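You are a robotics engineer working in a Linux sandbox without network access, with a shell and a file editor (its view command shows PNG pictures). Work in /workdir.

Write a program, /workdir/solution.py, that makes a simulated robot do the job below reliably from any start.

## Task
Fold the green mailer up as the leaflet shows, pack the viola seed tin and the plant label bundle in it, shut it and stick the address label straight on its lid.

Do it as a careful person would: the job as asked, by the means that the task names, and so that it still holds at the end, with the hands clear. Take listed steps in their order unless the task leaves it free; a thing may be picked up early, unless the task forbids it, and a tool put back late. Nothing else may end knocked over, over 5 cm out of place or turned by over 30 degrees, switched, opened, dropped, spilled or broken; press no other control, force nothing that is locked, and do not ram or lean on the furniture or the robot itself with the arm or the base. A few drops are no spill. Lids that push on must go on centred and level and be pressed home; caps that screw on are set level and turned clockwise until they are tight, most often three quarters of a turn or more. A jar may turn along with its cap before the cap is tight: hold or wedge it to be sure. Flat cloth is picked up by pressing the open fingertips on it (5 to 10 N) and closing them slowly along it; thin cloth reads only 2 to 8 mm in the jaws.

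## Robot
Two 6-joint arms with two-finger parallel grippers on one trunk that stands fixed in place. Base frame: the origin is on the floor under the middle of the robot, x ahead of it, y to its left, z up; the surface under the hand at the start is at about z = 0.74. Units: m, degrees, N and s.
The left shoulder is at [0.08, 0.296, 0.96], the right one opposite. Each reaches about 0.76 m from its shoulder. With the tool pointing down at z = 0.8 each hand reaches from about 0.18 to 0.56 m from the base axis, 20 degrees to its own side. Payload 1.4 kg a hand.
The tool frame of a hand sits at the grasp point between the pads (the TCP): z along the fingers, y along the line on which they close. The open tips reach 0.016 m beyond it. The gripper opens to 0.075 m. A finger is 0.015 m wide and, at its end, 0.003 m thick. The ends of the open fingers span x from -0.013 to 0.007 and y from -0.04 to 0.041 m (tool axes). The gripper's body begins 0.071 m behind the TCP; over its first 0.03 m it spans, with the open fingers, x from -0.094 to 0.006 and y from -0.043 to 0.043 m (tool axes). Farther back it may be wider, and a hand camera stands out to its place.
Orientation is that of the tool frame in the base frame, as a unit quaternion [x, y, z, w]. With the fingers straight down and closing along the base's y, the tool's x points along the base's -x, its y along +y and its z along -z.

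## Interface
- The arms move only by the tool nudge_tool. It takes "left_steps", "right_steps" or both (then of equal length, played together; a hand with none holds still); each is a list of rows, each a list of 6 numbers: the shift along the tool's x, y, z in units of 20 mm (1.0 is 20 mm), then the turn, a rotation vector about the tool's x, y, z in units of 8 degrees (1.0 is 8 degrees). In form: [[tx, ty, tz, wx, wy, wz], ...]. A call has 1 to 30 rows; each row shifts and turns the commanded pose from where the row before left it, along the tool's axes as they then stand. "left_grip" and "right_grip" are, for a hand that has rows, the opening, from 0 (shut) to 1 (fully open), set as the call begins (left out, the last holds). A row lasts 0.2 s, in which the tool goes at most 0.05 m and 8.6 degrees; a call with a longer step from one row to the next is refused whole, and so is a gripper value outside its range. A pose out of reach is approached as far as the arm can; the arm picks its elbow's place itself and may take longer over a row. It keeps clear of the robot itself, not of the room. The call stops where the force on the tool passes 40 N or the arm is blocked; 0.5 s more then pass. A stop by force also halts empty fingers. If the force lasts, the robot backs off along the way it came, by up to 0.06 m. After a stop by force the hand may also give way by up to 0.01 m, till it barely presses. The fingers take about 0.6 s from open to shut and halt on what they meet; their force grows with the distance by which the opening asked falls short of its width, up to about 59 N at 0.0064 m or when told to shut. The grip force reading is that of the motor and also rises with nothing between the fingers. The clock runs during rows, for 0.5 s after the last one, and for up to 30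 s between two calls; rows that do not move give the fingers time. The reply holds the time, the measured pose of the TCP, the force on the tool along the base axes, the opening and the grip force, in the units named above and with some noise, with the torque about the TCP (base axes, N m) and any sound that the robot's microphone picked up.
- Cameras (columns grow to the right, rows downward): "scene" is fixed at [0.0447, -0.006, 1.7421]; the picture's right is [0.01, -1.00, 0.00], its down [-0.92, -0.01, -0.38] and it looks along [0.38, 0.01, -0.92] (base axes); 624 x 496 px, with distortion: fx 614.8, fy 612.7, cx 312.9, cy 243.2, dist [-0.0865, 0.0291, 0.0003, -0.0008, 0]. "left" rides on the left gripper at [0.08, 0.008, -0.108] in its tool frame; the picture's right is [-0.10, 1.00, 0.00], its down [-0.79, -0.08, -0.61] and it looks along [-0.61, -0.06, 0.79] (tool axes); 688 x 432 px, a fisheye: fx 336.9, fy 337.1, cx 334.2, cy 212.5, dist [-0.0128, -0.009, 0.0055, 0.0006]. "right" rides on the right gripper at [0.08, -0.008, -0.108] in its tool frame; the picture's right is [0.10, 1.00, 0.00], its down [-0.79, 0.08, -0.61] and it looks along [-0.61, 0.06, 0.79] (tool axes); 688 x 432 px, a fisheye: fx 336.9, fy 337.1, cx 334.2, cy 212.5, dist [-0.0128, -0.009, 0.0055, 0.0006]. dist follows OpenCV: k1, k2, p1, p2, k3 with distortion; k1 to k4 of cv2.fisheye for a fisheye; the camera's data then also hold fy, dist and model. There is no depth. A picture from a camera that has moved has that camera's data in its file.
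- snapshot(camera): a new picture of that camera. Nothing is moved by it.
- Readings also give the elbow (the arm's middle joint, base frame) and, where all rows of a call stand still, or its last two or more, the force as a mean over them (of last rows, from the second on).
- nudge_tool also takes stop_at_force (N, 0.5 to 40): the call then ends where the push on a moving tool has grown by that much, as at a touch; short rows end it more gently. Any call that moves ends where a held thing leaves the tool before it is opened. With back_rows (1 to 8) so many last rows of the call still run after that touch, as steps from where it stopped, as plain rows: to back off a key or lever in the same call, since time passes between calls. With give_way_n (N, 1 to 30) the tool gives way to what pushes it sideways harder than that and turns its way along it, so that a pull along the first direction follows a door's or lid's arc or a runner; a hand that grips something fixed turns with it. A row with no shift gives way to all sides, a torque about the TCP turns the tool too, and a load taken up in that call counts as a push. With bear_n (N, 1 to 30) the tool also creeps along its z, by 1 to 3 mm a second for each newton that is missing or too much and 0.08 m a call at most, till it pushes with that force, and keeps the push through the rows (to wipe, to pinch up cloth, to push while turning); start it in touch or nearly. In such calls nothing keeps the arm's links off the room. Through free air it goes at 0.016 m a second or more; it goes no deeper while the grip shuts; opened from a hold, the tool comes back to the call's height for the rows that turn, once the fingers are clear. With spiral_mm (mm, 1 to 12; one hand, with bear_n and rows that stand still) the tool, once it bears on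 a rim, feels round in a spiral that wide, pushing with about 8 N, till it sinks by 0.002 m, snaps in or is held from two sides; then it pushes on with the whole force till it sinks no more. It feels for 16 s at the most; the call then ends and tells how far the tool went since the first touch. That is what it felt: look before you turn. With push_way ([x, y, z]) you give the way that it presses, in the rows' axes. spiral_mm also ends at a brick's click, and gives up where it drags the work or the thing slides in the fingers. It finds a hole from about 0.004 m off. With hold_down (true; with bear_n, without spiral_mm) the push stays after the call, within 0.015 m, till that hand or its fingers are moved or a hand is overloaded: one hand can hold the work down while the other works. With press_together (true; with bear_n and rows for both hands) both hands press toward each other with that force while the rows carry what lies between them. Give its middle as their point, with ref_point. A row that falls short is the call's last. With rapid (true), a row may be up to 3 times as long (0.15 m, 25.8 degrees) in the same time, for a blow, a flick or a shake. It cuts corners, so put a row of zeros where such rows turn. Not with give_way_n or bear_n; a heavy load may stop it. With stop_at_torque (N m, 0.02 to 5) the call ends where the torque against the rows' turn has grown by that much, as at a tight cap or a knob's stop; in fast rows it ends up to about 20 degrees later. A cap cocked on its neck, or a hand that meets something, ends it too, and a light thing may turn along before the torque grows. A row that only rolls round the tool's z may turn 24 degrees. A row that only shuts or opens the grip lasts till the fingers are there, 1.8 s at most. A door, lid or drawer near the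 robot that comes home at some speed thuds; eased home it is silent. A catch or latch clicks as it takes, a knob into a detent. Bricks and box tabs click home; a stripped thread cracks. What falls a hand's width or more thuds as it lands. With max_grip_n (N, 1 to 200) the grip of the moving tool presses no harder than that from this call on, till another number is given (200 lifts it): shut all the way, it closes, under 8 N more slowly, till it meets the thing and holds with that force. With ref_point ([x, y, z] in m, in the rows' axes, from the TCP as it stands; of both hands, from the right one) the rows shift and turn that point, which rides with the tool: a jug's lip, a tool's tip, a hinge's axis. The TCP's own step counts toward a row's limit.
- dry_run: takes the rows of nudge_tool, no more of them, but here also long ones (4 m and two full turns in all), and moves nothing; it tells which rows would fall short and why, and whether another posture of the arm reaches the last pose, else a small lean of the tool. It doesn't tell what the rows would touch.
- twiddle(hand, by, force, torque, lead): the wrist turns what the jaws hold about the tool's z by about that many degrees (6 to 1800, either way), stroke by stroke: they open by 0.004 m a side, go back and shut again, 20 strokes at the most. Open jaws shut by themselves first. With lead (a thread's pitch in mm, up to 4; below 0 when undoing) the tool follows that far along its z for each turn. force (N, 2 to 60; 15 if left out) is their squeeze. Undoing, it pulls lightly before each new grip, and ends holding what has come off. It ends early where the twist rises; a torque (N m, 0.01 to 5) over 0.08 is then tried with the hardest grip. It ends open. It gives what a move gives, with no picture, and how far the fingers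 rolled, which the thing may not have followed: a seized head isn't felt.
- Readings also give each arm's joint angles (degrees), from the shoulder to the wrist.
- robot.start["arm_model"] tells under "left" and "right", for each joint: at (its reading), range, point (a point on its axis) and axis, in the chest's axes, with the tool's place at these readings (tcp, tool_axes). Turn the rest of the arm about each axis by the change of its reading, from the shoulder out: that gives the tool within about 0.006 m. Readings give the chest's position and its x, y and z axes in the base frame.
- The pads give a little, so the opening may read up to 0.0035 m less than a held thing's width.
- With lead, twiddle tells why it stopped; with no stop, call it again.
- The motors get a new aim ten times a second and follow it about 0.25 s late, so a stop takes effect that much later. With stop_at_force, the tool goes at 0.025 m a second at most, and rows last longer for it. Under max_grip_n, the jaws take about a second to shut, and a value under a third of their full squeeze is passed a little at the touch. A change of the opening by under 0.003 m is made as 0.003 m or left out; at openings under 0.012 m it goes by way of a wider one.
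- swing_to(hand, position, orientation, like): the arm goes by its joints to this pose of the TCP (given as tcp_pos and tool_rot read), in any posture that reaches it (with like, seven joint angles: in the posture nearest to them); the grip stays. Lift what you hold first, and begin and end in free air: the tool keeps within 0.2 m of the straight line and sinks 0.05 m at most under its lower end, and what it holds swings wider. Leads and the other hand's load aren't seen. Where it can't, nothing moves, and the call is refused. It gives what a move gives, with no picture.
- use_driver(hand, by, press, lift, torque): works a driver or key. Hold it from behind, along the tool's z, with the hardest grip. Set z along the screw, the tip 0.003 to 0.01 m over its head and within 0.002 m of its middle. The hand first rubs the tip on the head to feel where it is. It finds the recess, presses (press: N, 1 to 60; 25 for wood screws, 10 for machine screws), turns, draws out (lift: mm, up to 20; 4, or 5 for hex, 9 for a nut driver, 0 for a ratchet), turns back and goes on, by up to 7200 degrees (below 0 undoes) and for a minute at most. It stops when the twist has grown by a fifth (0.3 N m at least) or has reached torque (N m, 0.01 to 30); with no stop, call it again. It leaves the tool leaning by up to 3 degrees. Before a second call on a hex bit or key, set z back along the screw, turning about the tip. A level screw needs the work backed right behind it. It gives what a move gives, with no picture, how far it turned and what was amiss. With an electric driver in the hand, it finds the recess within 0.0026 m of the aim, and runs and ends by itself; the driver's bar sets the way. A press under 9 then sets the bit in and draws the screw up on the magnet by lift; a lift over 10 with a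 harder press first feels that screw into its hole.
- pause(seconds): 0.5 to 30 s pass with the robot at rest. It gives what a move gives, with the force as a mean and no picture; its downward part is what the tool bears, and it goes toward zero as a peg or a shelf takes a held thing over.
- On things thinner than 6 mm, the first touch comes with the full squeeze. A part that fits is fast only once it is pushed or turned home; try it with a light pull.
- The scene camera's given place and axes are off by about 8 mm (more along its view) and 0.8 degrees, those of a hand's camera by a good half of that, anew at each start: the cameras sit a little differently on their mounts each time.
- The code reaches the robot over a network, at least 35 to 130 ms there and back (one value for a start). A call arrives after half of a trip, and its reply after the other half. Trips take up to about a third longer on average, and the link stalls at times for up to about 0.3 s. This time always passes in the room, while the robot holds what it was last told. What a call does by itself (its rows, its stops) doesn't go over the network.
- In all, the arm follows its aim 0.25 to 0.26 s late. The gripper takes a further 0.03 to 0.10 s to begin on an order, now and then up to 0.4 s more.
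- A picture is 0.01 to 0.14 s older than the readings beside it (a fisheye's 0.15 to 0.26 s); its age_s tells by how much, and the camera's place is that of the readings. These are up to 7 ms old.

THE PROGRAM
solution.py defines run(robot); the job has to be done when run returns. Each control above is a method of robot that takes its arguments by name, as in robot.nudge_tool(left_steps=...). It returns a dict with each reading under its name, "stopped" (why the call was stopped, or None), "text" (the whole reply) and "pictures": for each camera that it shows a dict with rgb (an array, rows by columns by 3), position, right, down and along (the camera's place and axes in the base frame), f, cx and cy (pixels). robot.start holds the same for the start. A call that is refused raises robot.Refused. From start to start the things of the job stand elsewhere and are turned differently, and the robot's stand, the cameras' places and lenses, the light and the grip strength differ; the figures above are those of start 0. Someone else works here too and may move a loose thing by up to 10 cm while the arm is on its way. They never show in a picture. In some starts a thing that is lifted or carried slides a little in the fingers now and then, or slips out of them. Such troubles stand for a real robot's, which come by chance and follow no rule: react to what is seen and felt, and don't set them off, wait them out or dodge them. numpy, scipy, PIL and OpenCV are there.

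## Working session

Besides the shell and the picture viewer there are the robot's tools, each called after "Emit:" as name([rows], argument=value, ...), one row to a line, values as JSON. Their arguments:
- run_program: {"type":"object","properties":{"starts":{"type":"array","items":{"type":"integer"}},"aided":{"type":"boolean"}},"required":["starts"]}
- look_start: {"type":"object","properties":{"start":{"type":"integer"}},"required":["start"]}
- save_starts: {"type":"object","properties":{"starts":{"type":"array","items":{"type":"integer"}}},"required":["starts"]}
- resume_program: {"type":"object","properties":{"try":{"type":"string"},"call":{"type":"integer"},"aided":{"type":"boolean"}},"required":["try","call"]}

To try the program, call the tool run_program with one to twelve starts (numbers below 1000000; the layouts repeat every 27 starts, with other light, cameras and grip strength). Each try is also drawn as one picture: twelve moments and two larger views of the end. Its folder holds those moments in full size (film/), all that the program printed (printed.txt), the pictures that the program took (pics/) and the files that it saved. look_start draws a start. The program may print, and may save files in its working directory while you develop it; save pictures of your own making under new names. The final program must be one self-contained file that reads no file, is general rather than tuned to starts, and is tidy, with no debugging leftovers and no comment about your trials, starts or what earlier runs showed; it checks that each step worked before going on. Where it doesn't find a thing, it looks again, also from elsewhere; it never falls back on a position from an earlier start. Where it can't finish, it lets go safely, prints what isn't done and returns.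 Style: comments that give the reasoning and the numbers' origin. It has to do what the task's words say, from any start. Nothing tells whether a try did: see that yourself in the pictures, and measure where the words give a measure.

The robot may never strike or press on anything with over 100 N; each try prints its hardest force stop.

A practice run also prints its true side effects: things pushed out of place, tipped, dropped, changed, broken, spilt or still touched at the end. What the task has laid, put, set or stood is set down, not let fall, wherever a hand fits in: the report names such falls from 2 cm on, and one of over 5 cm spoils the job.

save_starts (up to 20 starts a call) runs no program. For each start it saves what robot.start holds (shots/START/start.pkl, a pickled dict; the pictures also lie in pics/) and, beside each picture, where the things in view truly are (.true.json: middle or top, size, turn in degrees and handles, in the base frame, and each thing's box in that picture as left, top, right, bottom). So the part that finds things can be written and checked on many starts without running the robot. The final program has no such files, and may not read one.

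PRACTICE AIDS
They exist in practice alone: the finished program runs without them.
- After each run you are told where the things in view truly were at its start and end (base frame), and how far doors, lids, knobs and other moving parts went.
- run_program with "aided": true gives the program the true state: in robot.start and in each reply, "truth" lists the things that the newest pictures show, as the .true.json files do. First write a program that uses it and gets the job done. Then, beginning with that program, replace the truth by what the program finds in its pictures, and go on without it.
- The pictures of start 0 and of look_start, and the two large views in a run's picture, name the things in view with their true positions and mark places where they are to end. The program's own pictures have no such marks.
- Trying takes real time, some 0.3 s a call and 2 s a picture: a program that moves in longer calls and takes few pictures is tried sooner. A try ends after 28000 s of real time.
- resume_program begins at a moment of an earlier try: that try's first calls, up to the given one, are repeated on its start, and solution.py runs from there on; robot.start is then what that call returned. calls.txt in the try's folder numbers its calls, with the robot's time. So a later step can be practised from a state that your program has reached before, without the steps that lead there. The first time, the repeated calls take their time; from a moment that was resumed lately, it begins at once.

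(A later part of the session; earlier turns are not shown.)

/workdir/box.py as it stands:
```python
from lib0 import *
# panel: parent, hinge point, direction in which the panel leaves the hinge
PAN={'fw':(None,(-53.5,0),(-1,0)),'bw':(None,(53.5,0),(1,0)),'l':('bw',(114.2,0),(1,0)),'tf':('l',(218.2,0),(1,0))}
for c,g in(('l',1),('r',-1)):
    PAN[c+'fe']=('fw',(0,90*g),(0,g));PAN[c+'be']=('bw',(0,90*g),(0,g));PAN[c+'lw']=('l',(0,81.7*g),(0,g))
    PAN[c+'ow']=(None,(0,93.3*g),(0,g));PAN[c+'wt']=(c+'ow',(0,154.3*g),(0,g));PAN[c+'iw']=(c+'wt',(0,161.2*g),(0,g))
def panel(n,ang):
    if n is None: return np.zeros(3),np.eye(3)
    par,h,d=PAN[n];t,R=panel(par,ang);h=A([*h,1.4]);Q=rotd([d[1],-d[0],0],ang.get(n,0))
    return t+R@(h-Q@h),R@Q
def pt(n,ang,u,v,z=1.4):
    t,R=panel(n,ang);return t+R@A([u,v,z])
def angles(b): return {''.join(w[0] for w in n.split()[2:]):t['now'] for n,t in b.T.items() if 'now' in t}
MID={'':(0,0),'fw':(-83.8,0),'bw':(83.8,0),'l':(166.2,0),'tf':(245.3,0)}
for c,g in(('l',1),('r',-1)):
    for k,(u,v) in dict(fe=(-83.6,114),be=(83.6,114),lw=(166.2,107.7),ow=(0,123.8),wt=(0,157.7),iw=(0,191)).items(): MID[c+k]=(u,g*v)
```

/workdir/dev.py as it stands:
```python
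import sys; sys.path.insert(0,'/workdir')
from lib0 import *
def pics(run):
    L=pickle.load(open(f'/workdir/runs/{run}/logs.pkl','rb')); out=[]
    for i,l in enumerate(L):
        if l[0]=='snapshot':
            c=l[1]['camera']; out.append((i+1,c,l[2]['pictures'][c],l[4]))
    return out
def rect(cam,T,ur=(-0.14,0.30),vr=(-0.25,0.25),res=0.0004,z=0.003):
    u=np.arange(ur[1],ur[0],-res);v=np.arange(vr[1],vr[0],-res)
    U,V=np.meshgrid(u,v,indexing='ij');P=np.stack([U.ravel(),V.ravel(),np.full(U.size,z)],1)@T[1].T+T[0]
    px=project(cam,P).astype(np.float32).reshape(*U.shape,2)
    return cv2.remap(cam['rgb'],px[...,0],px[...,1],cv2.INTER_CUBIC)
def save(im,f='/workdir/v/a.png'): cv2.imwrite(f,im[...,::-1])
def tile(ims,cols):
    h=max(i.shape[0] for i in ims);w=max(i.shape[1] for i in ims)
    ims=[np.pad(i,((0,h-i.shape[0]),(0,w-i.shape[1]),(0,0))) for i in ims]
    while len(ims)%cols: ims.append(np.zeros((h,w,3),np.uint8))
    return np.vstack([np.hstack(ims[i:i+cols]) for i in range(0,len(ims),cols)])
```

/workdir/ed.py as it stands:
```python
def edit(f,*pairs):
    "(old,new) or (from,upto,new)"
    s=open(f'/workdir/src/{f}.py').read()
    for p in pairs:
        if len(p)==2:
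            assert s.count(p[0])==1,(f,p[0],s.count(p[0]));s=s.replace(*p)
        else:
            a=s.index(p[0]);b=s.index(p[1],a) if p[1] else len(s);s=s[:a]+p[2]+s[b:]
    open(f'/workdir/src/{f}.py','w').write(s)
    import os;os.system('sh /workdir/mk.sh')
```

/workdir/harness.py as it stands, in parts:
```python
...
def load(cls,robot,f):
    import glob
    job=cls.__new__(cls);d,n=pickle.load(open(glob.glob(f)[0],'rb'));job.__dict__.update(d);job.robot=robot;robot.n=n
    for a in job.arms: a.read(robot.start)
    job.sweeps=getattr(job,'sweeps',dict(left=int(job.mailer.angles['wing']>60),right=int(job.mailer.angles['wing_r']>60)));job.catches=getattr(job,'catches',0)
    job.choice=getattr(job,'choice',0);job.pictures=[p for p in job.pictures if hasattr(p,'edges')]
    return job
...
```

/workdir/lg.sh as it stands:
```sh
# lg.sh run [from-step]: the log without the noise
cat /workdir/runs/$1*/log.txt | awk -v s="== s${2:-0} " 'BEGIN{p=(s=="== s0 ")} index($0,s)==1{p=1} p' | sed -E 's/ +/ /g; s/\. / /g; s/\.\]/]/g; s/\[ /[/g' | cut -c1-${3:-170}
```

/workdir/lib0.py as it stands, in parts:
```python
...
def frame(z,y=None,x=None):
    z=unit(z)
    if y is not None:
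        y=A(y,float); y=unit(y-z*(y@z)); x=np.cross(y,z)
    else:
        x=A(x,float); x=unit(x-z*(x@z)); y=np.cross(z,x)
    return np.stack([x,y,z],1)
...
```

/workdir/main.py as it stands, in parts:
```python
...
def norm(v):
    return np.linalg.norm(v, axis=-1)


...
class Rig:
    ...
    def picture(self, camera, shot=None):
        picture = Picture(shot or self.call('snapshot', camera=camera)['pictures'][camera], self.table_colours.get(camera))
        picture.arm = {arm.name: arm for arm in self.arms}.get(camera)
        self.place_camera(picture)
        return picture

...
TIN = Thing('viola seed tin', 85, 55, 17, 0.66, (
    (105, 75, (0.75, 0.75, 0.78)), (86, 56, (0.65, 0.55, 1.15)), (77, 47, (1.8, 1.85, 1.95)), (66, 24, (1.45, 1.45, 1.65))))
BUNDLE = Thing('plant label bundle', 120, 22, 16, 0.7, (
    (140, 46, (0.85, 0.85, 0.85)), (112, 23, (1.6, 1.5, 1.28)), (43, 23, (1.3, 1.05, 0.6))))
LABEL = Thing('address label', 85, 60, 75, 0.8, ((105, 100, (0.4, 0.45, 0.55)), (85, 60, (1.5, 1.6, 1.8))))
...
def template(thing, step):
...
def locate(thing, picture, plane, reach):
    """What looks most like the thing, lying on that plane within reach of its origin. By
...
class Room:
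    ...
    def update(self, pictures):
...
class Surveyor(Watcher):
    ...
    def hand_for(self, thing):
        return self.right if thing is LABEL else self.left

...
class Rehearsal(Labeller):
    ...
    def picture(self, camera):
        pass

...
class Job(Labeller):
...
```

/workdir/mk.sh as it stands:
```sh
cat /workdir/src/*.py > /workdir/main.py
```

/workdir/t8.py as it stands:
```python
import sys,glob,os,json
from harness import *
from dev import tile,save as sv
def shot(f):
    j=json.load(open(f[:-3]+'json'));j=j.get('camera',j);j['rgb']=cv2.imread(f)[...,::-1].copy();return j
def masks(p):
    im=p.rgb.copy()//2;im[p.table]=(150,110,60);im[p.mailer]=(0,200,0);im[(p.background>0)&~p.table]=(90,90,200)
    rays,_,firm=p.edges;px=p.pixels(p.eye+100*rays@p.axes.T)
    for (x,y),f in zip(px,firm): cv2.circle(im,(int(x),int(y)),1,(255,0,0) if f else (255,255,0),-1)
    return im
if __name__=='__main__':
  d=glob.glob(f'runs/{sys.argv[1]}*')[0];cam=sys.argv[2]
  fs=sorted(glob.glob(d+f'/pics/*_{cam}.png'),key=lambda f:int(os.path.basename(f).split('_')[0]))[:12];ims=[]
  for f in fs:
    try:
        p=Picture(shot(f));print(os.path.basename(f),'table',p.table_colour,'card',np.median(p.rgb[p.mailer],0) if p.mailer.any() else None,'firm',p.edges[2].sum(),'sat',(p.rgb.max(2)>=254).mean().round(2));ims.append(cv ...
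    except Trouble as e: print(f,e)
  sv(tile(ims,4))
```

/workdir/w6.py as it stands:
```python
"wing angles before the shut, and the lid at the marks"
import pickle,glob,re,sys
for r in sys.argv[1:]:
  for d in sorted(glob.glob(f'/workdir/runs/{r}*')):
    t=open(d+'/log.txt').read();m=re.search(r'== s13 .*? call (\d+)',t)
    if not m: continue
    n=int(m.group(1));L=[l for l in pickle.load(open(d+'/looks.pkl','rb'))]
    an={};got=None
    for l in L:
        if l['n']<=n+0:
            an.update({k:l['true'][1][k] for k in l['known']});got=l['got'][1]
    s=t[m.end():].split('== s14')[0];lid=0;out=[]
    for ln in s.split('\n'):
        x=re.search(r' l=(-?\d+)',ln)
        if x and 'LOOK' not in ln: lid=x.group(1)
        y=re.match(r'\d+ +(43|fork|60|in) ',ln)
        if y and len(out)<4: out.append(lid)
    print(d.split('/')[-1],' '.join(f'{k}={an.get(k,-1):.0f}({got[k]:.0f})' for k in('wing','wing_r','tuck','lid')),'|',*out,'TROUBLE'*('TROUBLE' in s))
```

View /workdir/v/a.png

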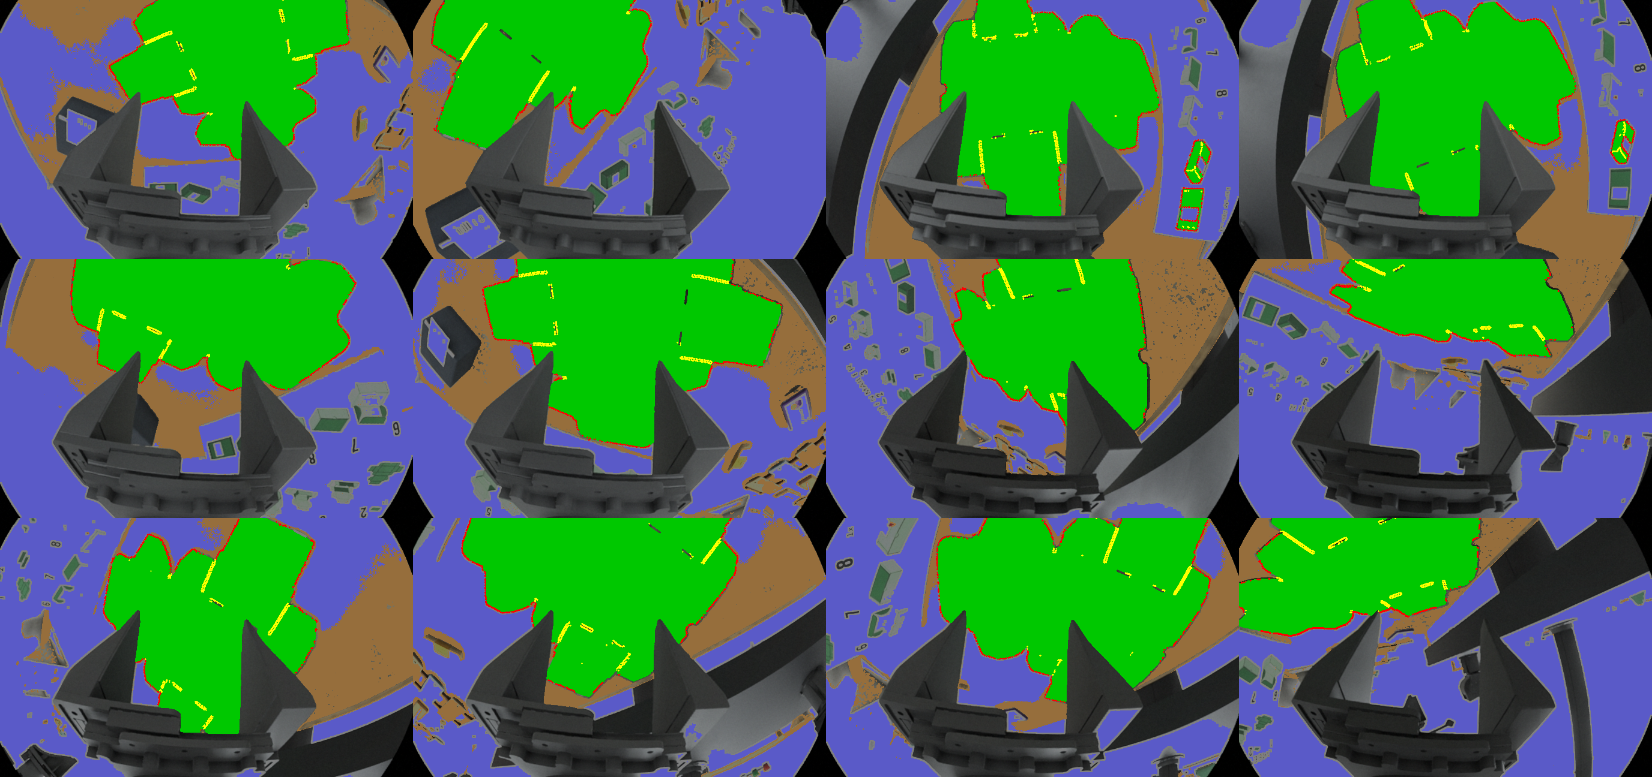

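```bash
cd /workdir; cat > t10.py <<'E'
import sys,glob,os,json,pickle
from harness import *
from t8 import shot
import main
def variants(job,cam,j,gain):
    old=job.table_colours[cam];job.table_colours[cam]=old*gain
    p=job.picture(cam,dict(j,rgb=np.clip(j['rgb']*gain,0,255).astype(np.uint8)));job.table_colours[cam]=old;return p
for run in sys.argv[1:]:
    d=glob.glob(f'/workdir/runs/{run}*')[0];A=pickle.load(open(d+'/logs.pkl','rb'))
    for step,thing in((8,TIN),(9,BUNDLE),(14,LABEL)):
        job=Job.__new__(Job);ck,n0=pickle.load(open(f'{d}/s{step}.ck','rb'));job.__dict__.update(ck);cam=job.hand_for(thing).name
        def file(cam,n):
            fs=sorted(glob.glob(f'{d}/pics/*_{cam}.png'),key=lambda f:int(os.path.basename(f).split('_')[0]))
            ns=[m for name,k,r,m in A if name=='snapshot' and k['camera']==cam];return fs[-len(ns):][[i for i,m in enumerate(ns) if m>=n][0]]
        n=[m for name,k,r,m in A if m>n0 and name=='pause' and k['seconds']==2][0]
        out=[]
        for c,f in((cam,file(cam,n)),(cam,file(cam,n+2)),('scene',file('scene',n0-3)))[::1 if thing is not LABEL else 2]:
            j=shot(f);base=None
            for g in(1,320/job.table_colours[c][0]):
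                s=locate(thing,variants(job,c,j,g),job.room.places[thing],140)
                out.append(f'{s.score:.2f}'+('' if base is None else f'({norm(s.frame[0]-base):.0f})|'));base=s.frame[0]
        print(run,thing.name[:6],*out)
E
python t10.py 149_start434 149_start442 149_start443 149_start447
```

```text
149_start434 viola  0.75 0.50(1)| 0.64 0.45(1)| 0.43 0.38(235)|
149_start434 plant  0.89 0.49(1)| 0.76 0.55(1)| 0.72 0.47(4)|
149_start434 addres 0.76 0.72(85)| 0.57 0.55(137)|
149_start442 viola  0.75 0.48(0)| 0.59 0.46(89)| 0.70 0.43(1)|
149_start442 plant  0.91 0.54(1)| 0.73 0.62(1)| 0.83 0.51(6)|
149_start442 addres 0.88 0.80(1)| 0.91 0.83(1)|
149_start443 viola  0.73 0.54(0)| 0.60 0.50(0)| 0.47 0.40(198)|
149_start443 plant  0.87 0.50(1)| 0.70 0.54(1)| 0.86 0.52(3)|
149_start443 addres 0.89 0.85(1)| 0.88 0.74(1)|
149_start447 viola  0.75 0.51(0)| 0.67 0.48(0)| 0.47 0.44(172)|
149_start447 plant  0.88 0.53(1)| 0.62 0.45(1)| 0.38 0.49(335)|
149_start447 addres 0.86 0.79(1)| 0.92 0.83(1)|
```

```bash
cd /workdir; python - <<'E'
from ed import edit
edit('6_survey',('''def template(thing, step):
''','''def template(thing, step, white):
'''),('''    return image.astype(np.float32) @ OPPONENTS''','''    return np.minimum(image, white).astype(np.float32) @ OPPONENTS'''),
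('template(thing, step), []','template(thing, step, 255 / picture.table_colour), []'))
E
python t10.py 149_start434 149_start442 149_start443 149_start447
```

```text
149_start434 viola  0.75 0.81(1)| 0.64 0.65(1)| 0.43 0.51(235)|
149_start434 plant  0.89 0.79(0)| 0.76 0.47(0)| 0.72 0.64(3)|
149_start434 addres 0.76 0.75(0)| 0.57 0.51(17)|
149_start442 viola  0.75 0.65(0)| 0.59 0.53(1)| 0.70 0.45(1)|
149_start442 plant  0.91 0.84(0)| 0.73 0.59(0)| 0.83 0.70(1)|
149_start442 addres 0.88 0.83(1)| 0.91 0.86(1)|
149_start443 viola  0.73 0.73(1)| 0.60 0.57(0)| 0.47 0.33(195)|
149_start443 plant  0.87 0.78(1)| 0.70 0.46(1)| 0.86 0.75(1)|
149_start443 addres 0.89 0.87(1)| 0.88 0.78(0)|
149_start447 viola  0.75 0.67(0)| 0.67 0.55(0)| 0.47 0.33(21)|
149_start447 plant  0.88 0.77(1)| 0.62 0.55(1)| 0.38 0.51(58)|
149_start447 addres 0.86 0.82(1)| 0.92 0.88(1)|
```

```bash
cd /workdir; for s in 434 442 443 444 445 446 447 448 456; do echo "-- $s"; grep -E "TROUBLE|stopped|short|thud" runs/149_start$s/log.txt | grep -v "held thing" | cut -c1-130 | head -6; sed -n '/^== s14/,$p' runs/149_start$s/log.txt | grep score | sed -E 's/[a-z]+=-?[0-9]+ ?//g; s/\|.*//' | tr '\n' ';'; echo; done; python w6.py 149 | head -12; sh lg.sh 149_start445 8 170 | head -24; grep -A3 -B1 "click" runs/149_start447/log.txt | cut -c1-170 | head -30
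```

```text
-- 434
604   score 0.76 [ 1.   1.5 -0. ] 0.6 ;630   score 0.82 [-1.5  3.   0. ] 0.0 ;
-- 442
  ! 251 stopped in row 1 (left hand): the force on the tool passed its limit at 40 N (the readings are from after the stop); the c
619   score 0.78 [-2.5 -0.5 -0. ] -0.6 ;645   score 0.83 [ 3.  -2.5  0. ] -0.3 ;
-- 443
624   score 0.76 [ 3.  0. -0.] -0.3 ;650   score 0.83 [ 0.5 -2.   0. ] 0.0 ;
-- 444
607   score 0.80 [ 3.  -4.5 -0. ] 0.3 ;633   score 0.83 [3.5 2.5 0. ] 0.0 ;
-- 445
  ! 47 right hand out of reach, approached as far as the arm can: row 13 (row 13: the arm would meet the other arm; short by 0.003
  ! 48 right hand out of reach, approached as far as the arm can: row 1 (row 1: the arm would meet the other arm; short by 0.004 m
  ! 49 right hand out of reach, approached as far as the arm can: row 1 (row 1: the arm would meet the other arm; short by 0.004 m
  ! 50 right hand out of reach, approached as far as the arm can: row 1 (row 1: the arm would meet the other arm; short by 0.005 m
  ! 51 right hand out of reach, approached as far as the arm can: row 1 (row 1: the arm would meet the other arm; short by 0.005 m
  ! 52 right hand out of reach, approached as far as the arm can: row 1 (row 1: the arm would meet the other arm; short by 0.007 m
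674   score 0.80 [ 4.  3. -0.] 0.9 ;700   score 0.84 [-1. -1.  0.] -0.6 ;
-- 446
  ! 250 stopped in row 1 (left hand): the force on the tool passed its limit at 40 N (the readings are from after the stop); the c
595   score 0.80 [ 6.5 -2.5 -0. ] -0.3 ;621   score 0.83 [ 0.5 -0.   0. ] 0.0 ;
-- 447
663   score 0.81 [ 5.5 -3.  -0. ] 0.3 ;689   score 0.83 [-0.5  0.   0. ] 0.0 ;
-- 448
  ! 60 left hand out of reach, approached as far as the arm can: row 13 (row 13: the arm would meet the robot's body; short by 0.0
660   score 0.77 [-2.5  1.5  0. ] 0.0 ;686   score 0.82 [3.  0.5 0. ] -0.3 ;
-- 456
602   score 0.78 [ 1. -1. -0.] -0.6 ;628   score 0.82 [1.  0.5 0. ] 0.0 ;
149_start434 wing=88(91) wing_r=88(91) tuck=68(76) lid=-1(-1) | 22 32 49 73 
149_start442 wing=89(91) wing_r=92(93) tuck=58(60) lid=-1(-1) | 23 36 56 76 
149_start443 wing=88(90) wing_r=92(94) tuck=68(69) lid=-1(-2) | 25 38 58 77 
149_start444 wing=89(92) wing_r=87(90) tuck=71(76) lid=-1(1) | 23 32 50 74 
149_start445 wing=89(90) wing_r=92(94) tuck=67(68) lid=-1(-1) | 20 29 45 67 
149_start446 wing=88(91) wing_r=90(91) tuck=70(71) lid=-1(-1) | 23 33 52 75 
149_start447 wing=88(90) wing_r=93(95) tuck=64(65) lid=1(-1) | 21 31 49 72 
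149_start448 wing=88(90) wing_r=90(90) tuck=72(77) lid=2(-1) | 22 33 55 76 
149_start456 wing=88(89) wing_r=93(93) tuck=62(62) lid=-1(-0) | 24 36 56 77 
== s8 pack the seed tin call 392 clock 762.3 MB 478
393 score 0.31 [6.9 4.2 0 ] liw=97 | d [-2 1] 0 
400 gripped score 0.69 [15.4 -48.6 0 ] -6 fw=89 | d [-2 1] 0 L[-54 484 5][-4 0 -2]g0.0
400 TROUBLE While trying to pack the seed tin: the viola seed tin is not in the middle of the jaws.
419 LOOK [434 0 2] 
420 score 0.31 [8.6 2.7 0 ] | d [-1 1] 0 
427 gripped score 0.63 [0.5 -2 0 ] -0 | d [-1 1] 0 L[-93 451 5][-2 0 -2]g54.4
 ! 428 stopped in row 14 (left hand): the held thing left the tool; the commanded pose is now the measured one
429 TROUBLE While trying to pack the seed tin: the viola seed tin slipped from the jaws.
448 LOOK [435 0 2] 
449 score 0.30 [7.4 -11.8 0 ] | d [-1 1] 0 
456 gripped score 0.57 [-1 0.5 0 ] 0 | d [-1 2] 0 L[-70 392 5][-2 -1 -2]g54.4
461 LOOK [434 1 2] fw=92
464 above score 0.57 [1.5 -1.9 0 ] 90 fw=89 | d [-1 1] 0 L[-7 -8 98][-1 2 -2]g54.4
466 seated | d [-1 1] 0 L[14 -9 16][-1 -1 0]g54.4
470 pushed | d [-1 1] 0 L[17 -10 18][-3 -1 -1]g42.4
478 LOOK [436 1 2] fw=92
479 score 0.78 [22.5 -15.3 0 ] | d [-2 1] 0 
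480 score 0.72 [23.6 -10.3 0 ] | d [-2 1] 0 
== s9 pack the label bundle call 480 clock 910.4 MB 478
481 score 0.24 [13.6 3.5 0 ] | d [-2 1] 0 
 plan [436 1 2] Llid=11
 plan -> [400 -45 20]
486 pinched fw=89 | d [-1 -2] 0 L[-11 87 32][4 -3 2]g8.8
351   10  | d [-1.  0.] 0 L[  1 132   8][2 3 5]g40.8 R[ 0 90 13][ 0  0 -1]g8.8
  ! 352 heard: click, click
353   16 riw=99 rwt=81 llw=21 | d [-1. -0.] 0 L[  1 132   9][3 3 6]g40.8 R[-2 91  1][ -2   1 -13]g9.2
361 LOOK [428  86 -16] fw=91 bw=88
== s7 fold the other side wall call 361 clock 765.5 MB 484
--
418   squeezed liw=108 lwt=72 lbe=90 lfe=90 | d [-1.  1.] 0 L[ 8 92 24][8 2 9]g8.4 R[-18  88  26][ 0 -5 -4]g8.8
  ! 420 heard: click, click
421   10 liw=99 lwt=82 | d [-1.  1.] 0 L[ 7 92 15][7 2 1]g9.2 R[-18  88  26][ 0 -5 -4]g8.8
430 LOOK [392  54  -1] fw=92
== s8 pack the seed tin call 430 clock 871.5 MB 484
```

```bash
cd /workdir; sed -n '/def hold_side/,$p' src/7_fold.py; for s in 447 443; do echo $s; grep -E "^== s[6-9]|^== s1[0-4]|[lr]wt=" runs/149_start$s/log.txt | grep -v LOOK | sed -E 's/\| d.*//; s/ (l|tf|fw|bw|[lr]lw|[lr][fb]e|[lr]ow)=-?[0-9]+//g; s/call.*//' | tr '\n' ';' | cut -c1-1500; echo; done
```

```text
    def hold_side(self, arm):
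        self.grip_side(arm)
        self.go(arm, To(push=-14 * Z))
        self.look()

    def leave_side(self, arm):
        point = self.at(arm)
        self.go(arm, To(point + 3 * Z, push=0, rows=3))
        self.go(arm, To(rows=2), To(vec(point[0] - 30, point[1], 95)), gap=30)
        self.ready(arm)

    def slide(self, arm, pose):
        """Move the tray by a side wall."""
        self.stand_by([self.other(arm)], READY._replace(point=READY.point + norm(pose[:2] - self.mailer.pose[:2]) * Y))
        self.grip_side(arm)
        point, turn = arm.local(arm.true_pose(arm.q), self.mailer.frame, TIP)
        self.mailer = Mailer(pose, self.mailer.angles)
        self.go(arm, To(point + 2 * Z, turn), stride=15, still=1)
        self.leave_side(arm)
        self.ready(self.other(arm))
        self.look()

    def drag(self, grip, lean, pose):
        """Slide the blank under a fingertip on each side. It trails, so the hands go a little farther."""
        (origin, axes), goal = self.mailer.frame, flat_frame(*pose)
        ends = {arm: arm.mirror @ axes.T @ (goal[0] + goal[1] @ arm.mirror @ grip - origin) for arm in self.arms}
        rows = 4 + int(max(norm(end - grip) for end in ends.values()) / 12)
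        turn = leaning(lean, -20, -80)
        self.move({arm: [To(grip + vec(0, 30, 80), turn), To(grip + 30 * Z)] for arm in ends}, gap=0, stride=35)
        self.move({arm: [To(grip + 11 * Z), To(grip + 3 * Z, rows=2), To(push=-6 * Z)] for arm in ends})
        self.move({arm: [To(push=3.5 * unit(end - grip) - 6 * Z),
                         To(end + 7 * unit(end - grip) + 3 * Z, arm.mirror @ axes.T @ goal[1] @ arm.mirror @ turn, rows=rows),
                         To(rows=2), To(end + 3 * Z, push=-4 * Z), To(push=0), To(end + 40 * Z)] for arm, end in ends.items()})
        self.mailer = Mailer(pose, self.mailer.angles)
        self.ready(*self.arms)
        self.look()

    def ways_to_shift(self):
        """Each is a method and its arguments, to which the new pose is to be added."""
        if self.mailer.angles['lid'] > 80:
            return [(Holder.drag, vec(0, 62, 61), lean) for lean in (0, 18)]
        finished = [(Holder.slide, arm) for arm in self.arms if arm.own('outer') in self.locked]
        back = self.mailer.angles['back']
        grips = [(vec(0, 135, 0), lean) for lean in (0, 18) if lean or back < 60]
        grips += [(vec(82, 112, 0), lean) for lean in (0, 18) if back < 8]
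        return finished or [(Holder.drag, *grip) for grip in grips]


class Folder(Holder):
    """The folds. Card springs back to about 0.6 of the farthest it was held for 15 s, so each
    crease is taken far past its place and held there."""

    def prise(self, arm, panel, u, edge, lean, shares, farthest, thrust, lift):
        """Card that lies flat cannot be pinched. Pushed against its cut edge, a pad has friction
        enough to lift it and set a first fold. shares say how the creases split that fold."""
        helper = self.other(arm)
        bearing = helper.push[2] * Z
        self.go(arm, To(vec(u, edge + 30, 90)), To(vec(u, edge + 10, 30), leaning(lean, -14, 15)), tip=PAD, gap=OPEN, stride=30)
        self.go(arm, To(vec(u, edge + 4, 7)), To(vec(u, edge + 4, -1), push=-2 * Z, rows=3), tip=PAD, still=1)
        self.expect(arm, **{name: 0.45 * share * farthest for name, share in shares.items()})
        # The fingertip may stick on the table short of the edge; too hard a push makes it jump over.
        for force in (3, 5, 7, 9):
            self.move({arm: [To(vec(u, edge - 3, -1), push=vec(0, -force, -2.5), rows=3)],
                       helper: [To(push=bearing - force / 3 * Y, rows=3)]}, tip=PAD, still=1)
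            if self.at(arm, PAD)[1] < edge - 1 - 0.45 * force:  # the arm bends 0.45 mm a newton unread
                break
        self.mark(f'edge{force}')
        self.move({arm: [To(push=vec(0, -thrust, -2), rows=3)], helper: [To(push=bearing - thrust / 2 * Y, rows=3)]}, tip=PAD)
        # From 30 degrees on friction matters less and less, and the thrust fades.
        slopes = np.arange(0, farthest + 1, 7)
        thrusts = thrust * np.interp(slopes, (35, 80), (1, 0.3))
        self.move({arm: [To(spot(panel, u, edge, 0, **{name: share * a for name, share in shares.items()}) - 3 * Z,
                            push=about(X, a) @ vec(0, -t, lift), rows=1) for a, t in zip(slopes, thrusts)],
                   helper: [To(push=bearing - t * np.cos(np.radians(a)) / 2 * Y, rows=1) for a, t in zip(slopes, thrusts)]},
                  tip=PAD)
        self.mark('prised')
        self.move({arm: [To(self.at(arm, PAD) + vec(0, 20, 12), push=0), To(vec(u, edge + 25, 85))],
                   helper: [To(push=bearing, rows=2)]}, tip=PAD)
        self.look()

    def edge_height(self, arm, panel, u, edge):
        return spot(panel, u, edge, 0, **self.angles(arm))[2]

    def prise_up(self, arm, panel, u, edge, *how):
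        """Until a finger fits under the edge."""
        for shift in (0, -6, 6, 0):
            if self.edge_height(arm, panel, u, edge) < 14:
                self.prise(arm, panel, u + shift, edge, *how)
        self.check(self.edge_height(arm, panel, u, edge) >= 14, f'the {arm.own(panel)} flap would not lift')

    def grip_flap(self, arm, grip, edge, squeeze, gap=24):
        """Bring the lower finger in under the edge of a prised flap, then pinch it."""
        lower = TIP - gap / 2 * np.sign(grip.turn[2, 1]) * Y
        under = vec(edge[0], edge[1] + 3, max(edge[2] - 12, 7))
        end = grip.point + grip.turn @ (lower - TIP)
        self.go(arm, To(under + vec(0, 22, 45), grip.turn), To(under + vec(0, 10, 5)), tip=lower, gap=gap)
        self.go(arm, To(under), To(np.r_[end[:2], max(end[2], 6)]), tip=lower, stride=8, still=1)
        self.pinch(arm, squeeze, grip._replace(rows=3))

    def grip_raised(self, arm, grip, squeeze, gap, away, middle):
        """Along the fingers onto a flap that stands clear of the table. It need not lie in line
        with them: the jaws pass on both sides of its middle and bend it into line as they shut."""
        _, closing, fingers = grip.turn.T
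        astride = grip.point + closing * (closing @ (middle - grip.point))
        self.go(arm, To(astride - away * fingers, grip.turn), gap=gap)
        self.go(arm, To(astride), stride=11, still=1)
        self.pinch(arm, squeeze, grip._replace(rows=3))

    def let_go(self, arm, gap, away):
        point, turn = arm.local(arm.aim, self.mailer.frame, TIP)
        self.go(arm, To(rows=2), To(point - away * turn[:, 2]), gap=gap)

    # ------------------------------------------------------------------------ back and front walls

    @staticmethod
    def on_wing(wall, push=None, slant=-0.1, lid=-3):
        """Jaws on the lid's wing, whose crease turns as the wall rises so that the wrist need not."""
        angles, approach = dict(back=wall, lid=lid), unit(vec(slant, 0.8, 0.6))
        return To(*jaws_on('wing', 170, 102, approach, wing=flap_in_line('lid', approach, **angles), **angles), push)

    def grip_wing(self, arm, squeeze=22):
        now = self.angles(arm)
        self.grip_raised(arm, self.on_wing(now['back'], slant=0, lid=now['lid']), squeeze, 41, 75, spot('wing', 175, 118, **now))
        return now['back']

    def lift_back_wall(self, arm):
        """By the lid's wing, which is a long lever: 3.3 N there yields the wall's crease."""
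        helper, wall = self.other(arm), self.angles(arm)['back']
        if wall > 35:
            return
        if wall < 8 and self.edge_height(arm, 'wing', 178, 133.7) < 14:
            self.pin(helper, 150, 40, leaning(15, -25, -90), 18, gap=30, via=[To(vec(60, 100, 90))])
            self.prise_up(arm, 'wing', 178, 133.7, 15, dict(wing=1), 77, 13, 4)
        self.pin(helper, 5, 45, leaning(22, -8, -90), 17, gap=0)
        if wall < 8:
            self.grip_flap(arm, self.on_wing(0, lid=0), spot('wing', 175, 133.7, 0, **self.angles(arm)), 22)
        else:
            self.grip_wing(arm)
        self.expect(arm, back=48, wing=12)
        self.go(arm, *[self.on_wing(a, min(3.3, a / 4) * facing('back', back=a)) for a in np.linspace(wall, 98, 14)[1:]],
                stride=10)
        self.hold_still(arm, 8)
        self.go(arm, *[self.on_wing(a, (a - 56) / 13 * facing('back', back=a)) for a in np.linspace(98, 56, 6)])
        self.let_go(arm, 45, 60)
        self.unpin(helper, To(vec(-10, 120, 80)))
        self.ready(*self.arms)
        self.confirm(arm, back=30)

    def overfold_back_wall(self, arm):
        """The lid comes down over the floor, so the helper holds its own side flap. The push goes
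        downward as soon as it can, which keeps the blank from turning."""
        def pressing(wall, share=1.0):
            across = 3.3 * facing('back', back=wall)
            down = -3.5 / max(0.58, abs(np.cos(np.radians(wall)))) * Z
            return self.on_wing(wall, share * (across + np.clip((wall - 95) / 25, 0, 1) * (down - across)), slant=0)

        helper = self.other(arm)
        self.pin(helper, 10, 140, leaning(12, -30), 17, gap=0)
        wall = self.grip_wing(arm)
        self.expect(arm, back=88, lid=4, wing=-4, back_ear=-15, back_ear_r=-15)
        self.go(arm, *[pressing(a, min(1, (a - wall) / 40)) for a in np.linspace(wall, 166, 17)[1:]], stride=10, still=1)
        self.hold_still(arm, 20)
        self.go(arm, *[pressing(a, (a - 98) / 68) for a in np.linspace(166, 98, 10)])
        self.let_go(arm, 45, 60)
        self.unpin(helper)
        self.ready(*self.arms)
        self.confirm(arm, back=78)

    @staticmethod
    def on_ear(wall, flip=1, slant=0.0):
        approach = unit(vec(slant, 0.8, 0.6))
        return To(*jaws_on('front_ear', -88, 108, approach, flip, front=wall,
                           front_ear=flap_in_line('front', approach, front=wall)))

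    def grip_ear(self, arm, *how):
        now = self.angles(arm)
        self.grip_raised(arm, self.on_ear(now['front'], *how), 50, 38, 55, spot('front_ear', -88, 122, **now))
        return now['front']

    def lift_front_wall(self, arm):
        """By its ear. The wrist's roll ends at 104 degrees."""
        wall = self.angles(arm)['front']
        if wall < 15:
            self.grip_flap(arm, self.on_ear(0), spot('front_ear', -85, 138, 0, **self.angles(arm)), 50)
        else:
            self.grip_ear(arm)
        self.expect(arm, front=50, front_ear=25)
        self.go(arm, *[self.on_ear(a, slant=max(0, a - 80) / 200) for a in np.linspace(wall, 104, 14)[1:]], stride=10, still=1)
        self.hold_still(arm, 0.5)
        self.go(arm, *[self.on_ear(a) for a in np.linspace(90, 56, 5)])
        self.let_go(arm, 34, 55)
        self.confirm(arm, front=35)

    def fold_front_wall(self, arm):
        """Once it is lifted, the same hold with the hand half a turn back takes the wall as far as it goes."""
        helper = self.other(arm)
        if self.angles(arm)['front'] < 15 and self.edge_height(arm, 'front_ear', -78, 138) < 14:
            self.pin(helper, -76, 108, leaning(16, -20, -90), 14, gap=26)  # in line with the thrust
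            self.prise_up(arm, 'front_ear', -78, 138, 10, dict(front_ear=1), 77, 10, 2.5)
            self.unpin(helper)
        self.hold_floor(helper, 18, 40, leaning(27, 0), OPEN)
        if self.angles(arm)['front'] < 35:
            self.lift_front_wall(arm)
        wall = self.grip_ear(arm, -1, -0.15)
        self.expect(arm, front=85, front_ear=0)
        self.go(arm, *[self.on_ear(a, -1, -0.15) for a in np.linspace(wall, 160, 14)[1:]], stride=10, still=1)
        self.hold_still(arm, 20)
        self.go(arm, *[self.on_ear(a, -1, -0.15) for a in np.linspace(160, 97, 8)[1:]])
        self.let_go(arm, 45, 60)
        self.ready(arm)
        self.leave_floor(helper)
        self.confirm(arm, *self.side_views(*self.arms), front=72)

    # ------------------------------------------------------------------------ ears

    def fold_ear(self, arm, wall):
        """Sweep the ear round with the shut fingertips until it nearly lies on its wall."""
        ear, lean = wall + '_ear', min(self.angles(arm)[wall], 82)  # the first touch pushes the wall out
        # At the back, the lean keeps the hand's body from getting behind the lid's wing.
        u, turn, farthest, force = (78.5, leaning(38, -35, 25), 168, 2.5) if wall == 'back' else (-78.5, leaning(0, -22), 152, 2)

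        def behind(angle, share=0.0, radius=34, off=5):
            angles = {wall: lean, ear: angle}
            return To(spot(ear, u, EAR_V + radius, -off, **angles), turn, share * force * facing(ear, **angles))

        first = min(-15, self.angles(arm)[ear])  # the wall's overfold has bent it back
        outside = behind(first, 0, 75, 12)
        self.go(arm, To(outside.point + 50 * Z, turn), outside, behind(first, 0, 34, 12), gap=0)
        self.expect(arm, **{wall: 72, ear: 95})
        self.go(arm, *[behind(a, 1) for a in np.linspace(10, farthest, 15)], still=1)
        self.mark(ear)
        self.wait(15)
        clear = behind(80, 0, 34, 25)
        self.go(arm, *[behind(a, (a - 90) / 75) for a in np.linspace(farthest, 90, 5)], clear,
                To(clear.point + vec(-20 * (u > 0), 30, 50)))
        self.confirm(arm, *self.side_views(arm), **{ear: 78})

    def fold_ears(self, arm):
        self.hold_floor(self.other(arm))
        for wall in ('front', 'back'):
            if self.angles(arm)[wall + '_ear'] < 78:
                self.fold_ear(arm, wall)
        self.leave_floor(self.other(arm))

    # ------------------------------------------------------------------------ side walls

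    def seat_front_wall(self, arm):
        """A folded crease stays anywhere within some 20 degrees, and the ears' sweep pushed it out."""
        def outside(wall, force=0):
            return To(spot('front', -98.5, 62, -5, front=wall), leaning(15, -20), force * X)

        start = outside(min(75, self.angles(arm)['front']) - 25)
        self.expect(arm, front=86)
        self.go(arm, To(start.point + vec(0, 30, 60), start.turn), start, outside(80, 1), outside(95, 2), gap=0, still=1)
        self.mark('seat')
        self.go(arm, To(start.point + 10 * X, push=0), To(start.point + vec(0, 40, 60)), READY)

    def seat_back_wall(self, arm):
        """By the wing, and a little short of upright, which keeps the wing out of the side flap's way."""
        now = self.angles(arm)
        self.grip_wing(arm, 50)
        if now['wing'] > 8:
            self.expect(arm, wing=-4)
            self.go(arm, *[self.on_wing(now['back'], 0, slant, now['lid']) for slant in (0.25, 0.5, 0.65)], stride=6, still=1)
            self.hold_still(arm, 8)
        self.expect(arm, back=83)
        self.go(arm, self.on_wing(91, facing('back', back=91), 0.1, 4), stride=6, still=2)
        self.mark('seat')
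        self.go(arm, self.on_wing(83, 0, 0.1, 5), stride=6)
        self.let_go(arm, 30, 70)
        self.ready(arm)

    def push_lid_back(self, arm):
        """Once a side wall holds the back wall, a push on the wing bends both it and the lid backward."""
        now = self.angles(arm)

        def before(share, force, off=4):
            angles = dict(back=88, lid=now['lid'] - share * (now['lid'] + 22), wing=now['wing'] - share * (now['wing'] + 25))
            return To(spot('wing', 170, 107, THICKNESS + off, **angles), leaning(28, -22), -force * facing('wing', **angles))

        start = before(0, 0, 20)
        self.go(arm, To(start.point + vec(-15, 25, 55), start.turn), start, gap=0)
        self.expect(arm, lid=-2, wing=-6)
        self.go(arm, *[before(share, 5 * share) for share in np.linspace(0.2, 1, 5)], still=1)
        self.mark('lid')
        self.wait(8)
        # Outward first: a finger that has slid off the wing's end would pull it forward again.
        self.go(arm, before(0.8, 0), To(before(0.8, 0).point + vec(0, 50, 15)), To(vec(20, 165, 130)), READY)

    def make_way(self, arm):
        """The ears only lie level, under the side wall's fold, while their walls are near upright.
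        And the side flap, which reaches to u = 50, has to rise in front of the wing."""
        for _ in range(3 * (self.angles(arm)['outer'] < 70)):
            now, fixed = self.angles(arm), self.other(arm).own('outer') in self.locked
            in_the_way = spot('wing', 173, 133.7, **now)[0] < 54
            needs = [(self.seat_front_wall, now['front'] < 84 and not fixed),
                     (self.seat_back_wall, (now['back'] < 80 or in_the_way) and not fixed),
                     (self.push_lid_back, in_the_way and fixed)]
            if not any(needed for _, needed in needs):
                return
            for remedy, needed in needs:
                if needed:
                    remedy(arm)
            self.look()

    def raise_side(self, arm):
        """Curl the rim up, pinch it and stand the whole flap up, which folds the outer wall's foot."""
        def on_rim(outer, curl, force=0):
            angles = dict(outer=outer, top=curl / 2, inner=curl / 2)
            point, turn = jaws_on('inner', 0, 200, folded('inner', angles)[1][:, 1], **angles)
            return To(point, turn @ about(Y, -22), force * facing('outer', **angles))

        # The two creases at the wall's top are half as stiff as its foot's, so they take most of it.
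        self.prise_up(arm, 'inner', -6, RIM_V, 22, dict(outer=0.16, top=0.42, inner=0.42), 84, 8, 2.2)
        now = self.angles(arm)
        if self.edge_height(arm, 'inner', 0, RIM_V) > 42:
            outer, curl = now['outer'], min(now['top'] + now['inner'], 110 - now['outer'])
            grip = on_rim(outer, curl)._replace(point=spot('inner', 0, 200, **now))
            self.grip_raised(arm, grip, 30, 38, 50, spot('inner', 0, 210, **now))
        else:
            outer, curl, grip = 0, 36, on_rim(0, 36)
            self.go(arm, To(vec(-8, 245, 70), grip.turn), To(vec(-8, 245, 30)), To(vec(-8, 235, 9)), To(vec(0, 203, 9), rows=3),
                    tip=TIP - 19 * np.sign(grip.turn[2, 1]) * Y, gap=38)
            self.go(arm, grip._replace(rows=3), still=1)
            self.pinch(arm, 30)
        self.expect(arm, outer=38, top=10, inner=8, wing=now['wing'])
        self.go(arm, *[on_rim(outer + t * (88 - outer), np.interp(t, [0, 0.57, 1], [curl, 0.4 * curl, 6]), 2)
                       for t in np.linspace(0, 1, 12)[1:]], still=1)
        self.hold_still(arm, 0.5)
        self.go(arm, *[on_rim(a, 12) for a in (75, 62, 52)])
        self.let_go(arm, 50, 50)
        self.confirm(arm, outer=30)

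    def roll_side(self, arm):
        """The inner finger pushes the flap upright and bends it over; then the jaws straddle the wall,
        slide down it and squeeze it double, and a push down clicks the tabs into the floor."""
        def behind(outer, curl, force=3):
            angles = dict(outer=outer, top=curl - 15, inner=15)
            return To(spot('inner', 0, INNER_V + 18, -3, **angles), leaning(31, -28), force * facing('inner', **angles))

        now = self.angles(arm)
        curl = np.clip(now['top'] + now['inner'] - 10, 17, 90)
        start = behind(min(50, now['outer'] + 4), curl)
        self.go(arm, To(start.point + vec(0, 45, 50), start.turn), To(start.point + vec(0, 30, -5)),
                To(start.point + vec(0, 5, -3)), tip=finger(-26.5), gap=49.5)
        self.expect(arm, outer=90, top=82, inner=98)
        self.go(arm, *[behind(a, curl + 3) for a in (55, 70, 85, 92)], *[behind(92, a, 5.5) for a in np.linspace(curl, 105, 6)[1:]],
                tip=finger(-26.5), still=1)
        self.mark('arc')
        self.go(arm, To(vec(0, 94, 48), leaning(31, -20), vec(0, -1, -3), 3), tip=finger(18), gap=36, still=1)
        self.go(arm, To(vec(0, 95, 24), leaning(31, -6), vec(0, -1, -2), 4), To(vec(0, 95, 17), leaning(31, 0), 0, 2),
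                tip=finger(18), still=1)
        self.mark('down')
        for squeeze in (12, 12, 18):
            self.go(arm, To(vec(0, 90, 15), rows=3), gap=0, still=5)
            self.mark('squeezed')
            # A hard squeeze locks the layers by friction. Jaws that have jammed do not take a new limit.
            self.go(arm, gap=0, squeeze=squeeze, still=2)
            for force in (10, 16, 22):
                if arm.squeeze < 25 and self.sounds.count('click') < 2:
                    self.go(arm, To(vec(0, 90, 14), push=-force * Z, rows=2), still=1)
                    self.mark(force)
            if self.sounds.count('click') >= 2:
                break
            self.go(arm, To(push=0))
            self.go(arm, To(rows=2), To(vec(0, 90, 18)), gap=12.5)
        self.leave_side(arm)

    def press_side(self, arm):
        """Tabs that have caught but not clicked go home under a push on the wall's inner top edge."""
        top = vec(-8, 87.5, 63)
        self.go(arm, To(top + vec(-15, 30, 50), leaning(20, -5, -90)), To(top + 12 * Z), gap=0)
        self.go(arm, To(top, rows=3))
        for force in (12, 20):
            self.go(arm, To(push=-force * Z, rows=4), still=1)
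            self.mark(f'press{force}')
        self.unpin(arm, To(top + vec(-20, 60, 50)))
        self.ready(arm)

    def lock_side(self, arm):
        def standing():
            now = self.angles(arm)
            return now['outer'] > 80 and now['top'] + now['inner'] > 160

        self.sounds = ''
        if not standing():
            self.roll_side(arm)
        if self.sounds.count('click') < 2:
            self.confirm(arm, *self.side_views(arm))
            self.check(standing(), f'the {arm.name} wall sprang open again')
            self.press_side(arm)
            self.check('click' in self.sounds, f'the tabs of the {arm.name} wall did not click')
        self.lock(arm, outer=90, top=82, inner=98, front_ear=90, back_ear=90)

    def fold_side(self, arm):
        helper = self.other(arm)
        if self.angles(arm)['outer'] < 22 and min(self.angles(arm)[ear] for ear in ('front_ear', 'back_ear')) < 65:
            self.fold_ears(arm)
        if helper.own('outer') in self.locked:
            self.hold_side(helper)
        else:
            self.hold_floor(helper)
        if self.angles(arm)['outer'] < 30:
            self.make_way(arm)
            self.raise_side(arm)
        self.make_way(arm)
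        if helper.own('outer') not in self.locked:  # on the floor it would be in the way
            self.pin(helper, 0, 130, leaning(32, -12), 12, via=[To(vec(-25, 40, 90)), To(vec(-25, 130, 90))])
            self.make_way(arm)  # its wrist may have brushed the lid
        self.lock_side(arm)
        if helper.own('outer') in self.locked:
            self.leave_side(helper)
        else:
            self.unpin(helper)
            self.ready(helper)
        self.look()


447
244   front_ear lwt=-0 ;== s6 fold one side wall ;300   prised rwt=5 ;310   prised riw=21 rwt=20 ;317   pinched riw=15 rwt=12 ;319   top riw=4 rwt=5 ;332   arc riw=34 rwt=76 ;337   squeezed riw=112 rwt=68 ;342   16 riw=103 rwt=77 ;353   16 riw=99 rwt=81 ;== s7 fold the other side wall ;396   prised liw=15 lwt=34 ;403   pinched liw=9 lwt=22 ;405   top liw=0 lwt=12 ;413   arc liw=20 lwt=99 ;418   squeezed liw=108 lwt=72 ;421   10 liw=99 lwt=82 ;== s8 pack the seed tin ;431   score 0.32 [ 7.7 -9.8  0. ] rwt=78 ;446   above score 0.63 [ 2.4  4.1 -0. ] 90 rwt=78 ;461   score 0.78 [ 20.  -13.2   0. ] rwt=78 ;== s9 pack the label bundle ;481   pinched riw=103 rwt=78 ;496   gripped score 0.62 [ 1.  -0.5  0. ] -1 riw=102 rwt=77 ;504   above score 0.60 [-1.1 -2.  -0. ] 89 riw=102 rwt=77 ;515   score 0.78 [-24.5  -0.1   0. ] riw=102 rwt=77 ;== s10 fold the tuck flap ;532   pinched riw=104 rwt=76 ;539   pinched riw=104 rwt=76 ;== s11 fold the left wing ;568   pinched riw=103 rwt=78 ;575   pinched riw=103 rwt=78 ;586   wing riw=103 rwt=78 ;== s12 fold the right wing ;598   pinched rwt=77 ;605   pinched riw=102 rwt=77 ;616   wing riw=102 rwt=77 ;== s13 shut the lid ;627   press rwt=77 ;== s14 stick on the label ;648   hold 0 riw=103 rwt=76 ;663   score 0.81 [ 5.5 -3.  -0. ] 0.3 riw=103 rwt=76 ;689   score 0.83 [-0.5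  0.   0. ] 0.0 riw=103 rwt=76 ;

443
171   top rwt=-0 ;180   pinched rwt=-0 ;== s6 fold one side wall ;296   top liw=8 lwt=-0 ;309   arc liw=46 lwt=89 ;314   squeezed liw=109 lwt=71 ;317   10 liw=100 lwt=80 ;== s7 fold the other side wall ;349   prised rwt=23 riw=24 ;356   pinched rwt=14 riw=17 ;358   top rwt=4 riw=2 ;366   arc rwt=99 riw=26 ;371   squeezed rwt=69 riw=111 ;374   10 rwt=80 riw=100 ;== s8 pack the seed tin ;389   pinched lwt=83 ;== s9 pack the label bundle ;== s10 fold the tuck flap ;495   top rwt=95 riw=86 ;== s11 fold the left wing ;509   pinched rwt=93 riw=88 ;516   pinched rwt=93 riw=88 ;527   wing rwt=94 riw=86 ;== s12 fold the right wing ;539   pinched rwt=93 ;546   pinched rwt=93 riw=87 ;557   wing rwt=93 riw=87 ;== s13 shut the lid ;570   pinched rwt=93 ;581   press rwt=93 ;== s14 stick on the label ;602   hold 5 rwt=92 riw=87 ;616   pinched rwt=92 riw=87 ;624   score 0.76 [ 3.  0. -0.] -0.3 rwt=92 riw=87 ;650   score 0.83 [ 0.5 -2.   0. ] 0.0 rwt=92 riw=87 ;
```

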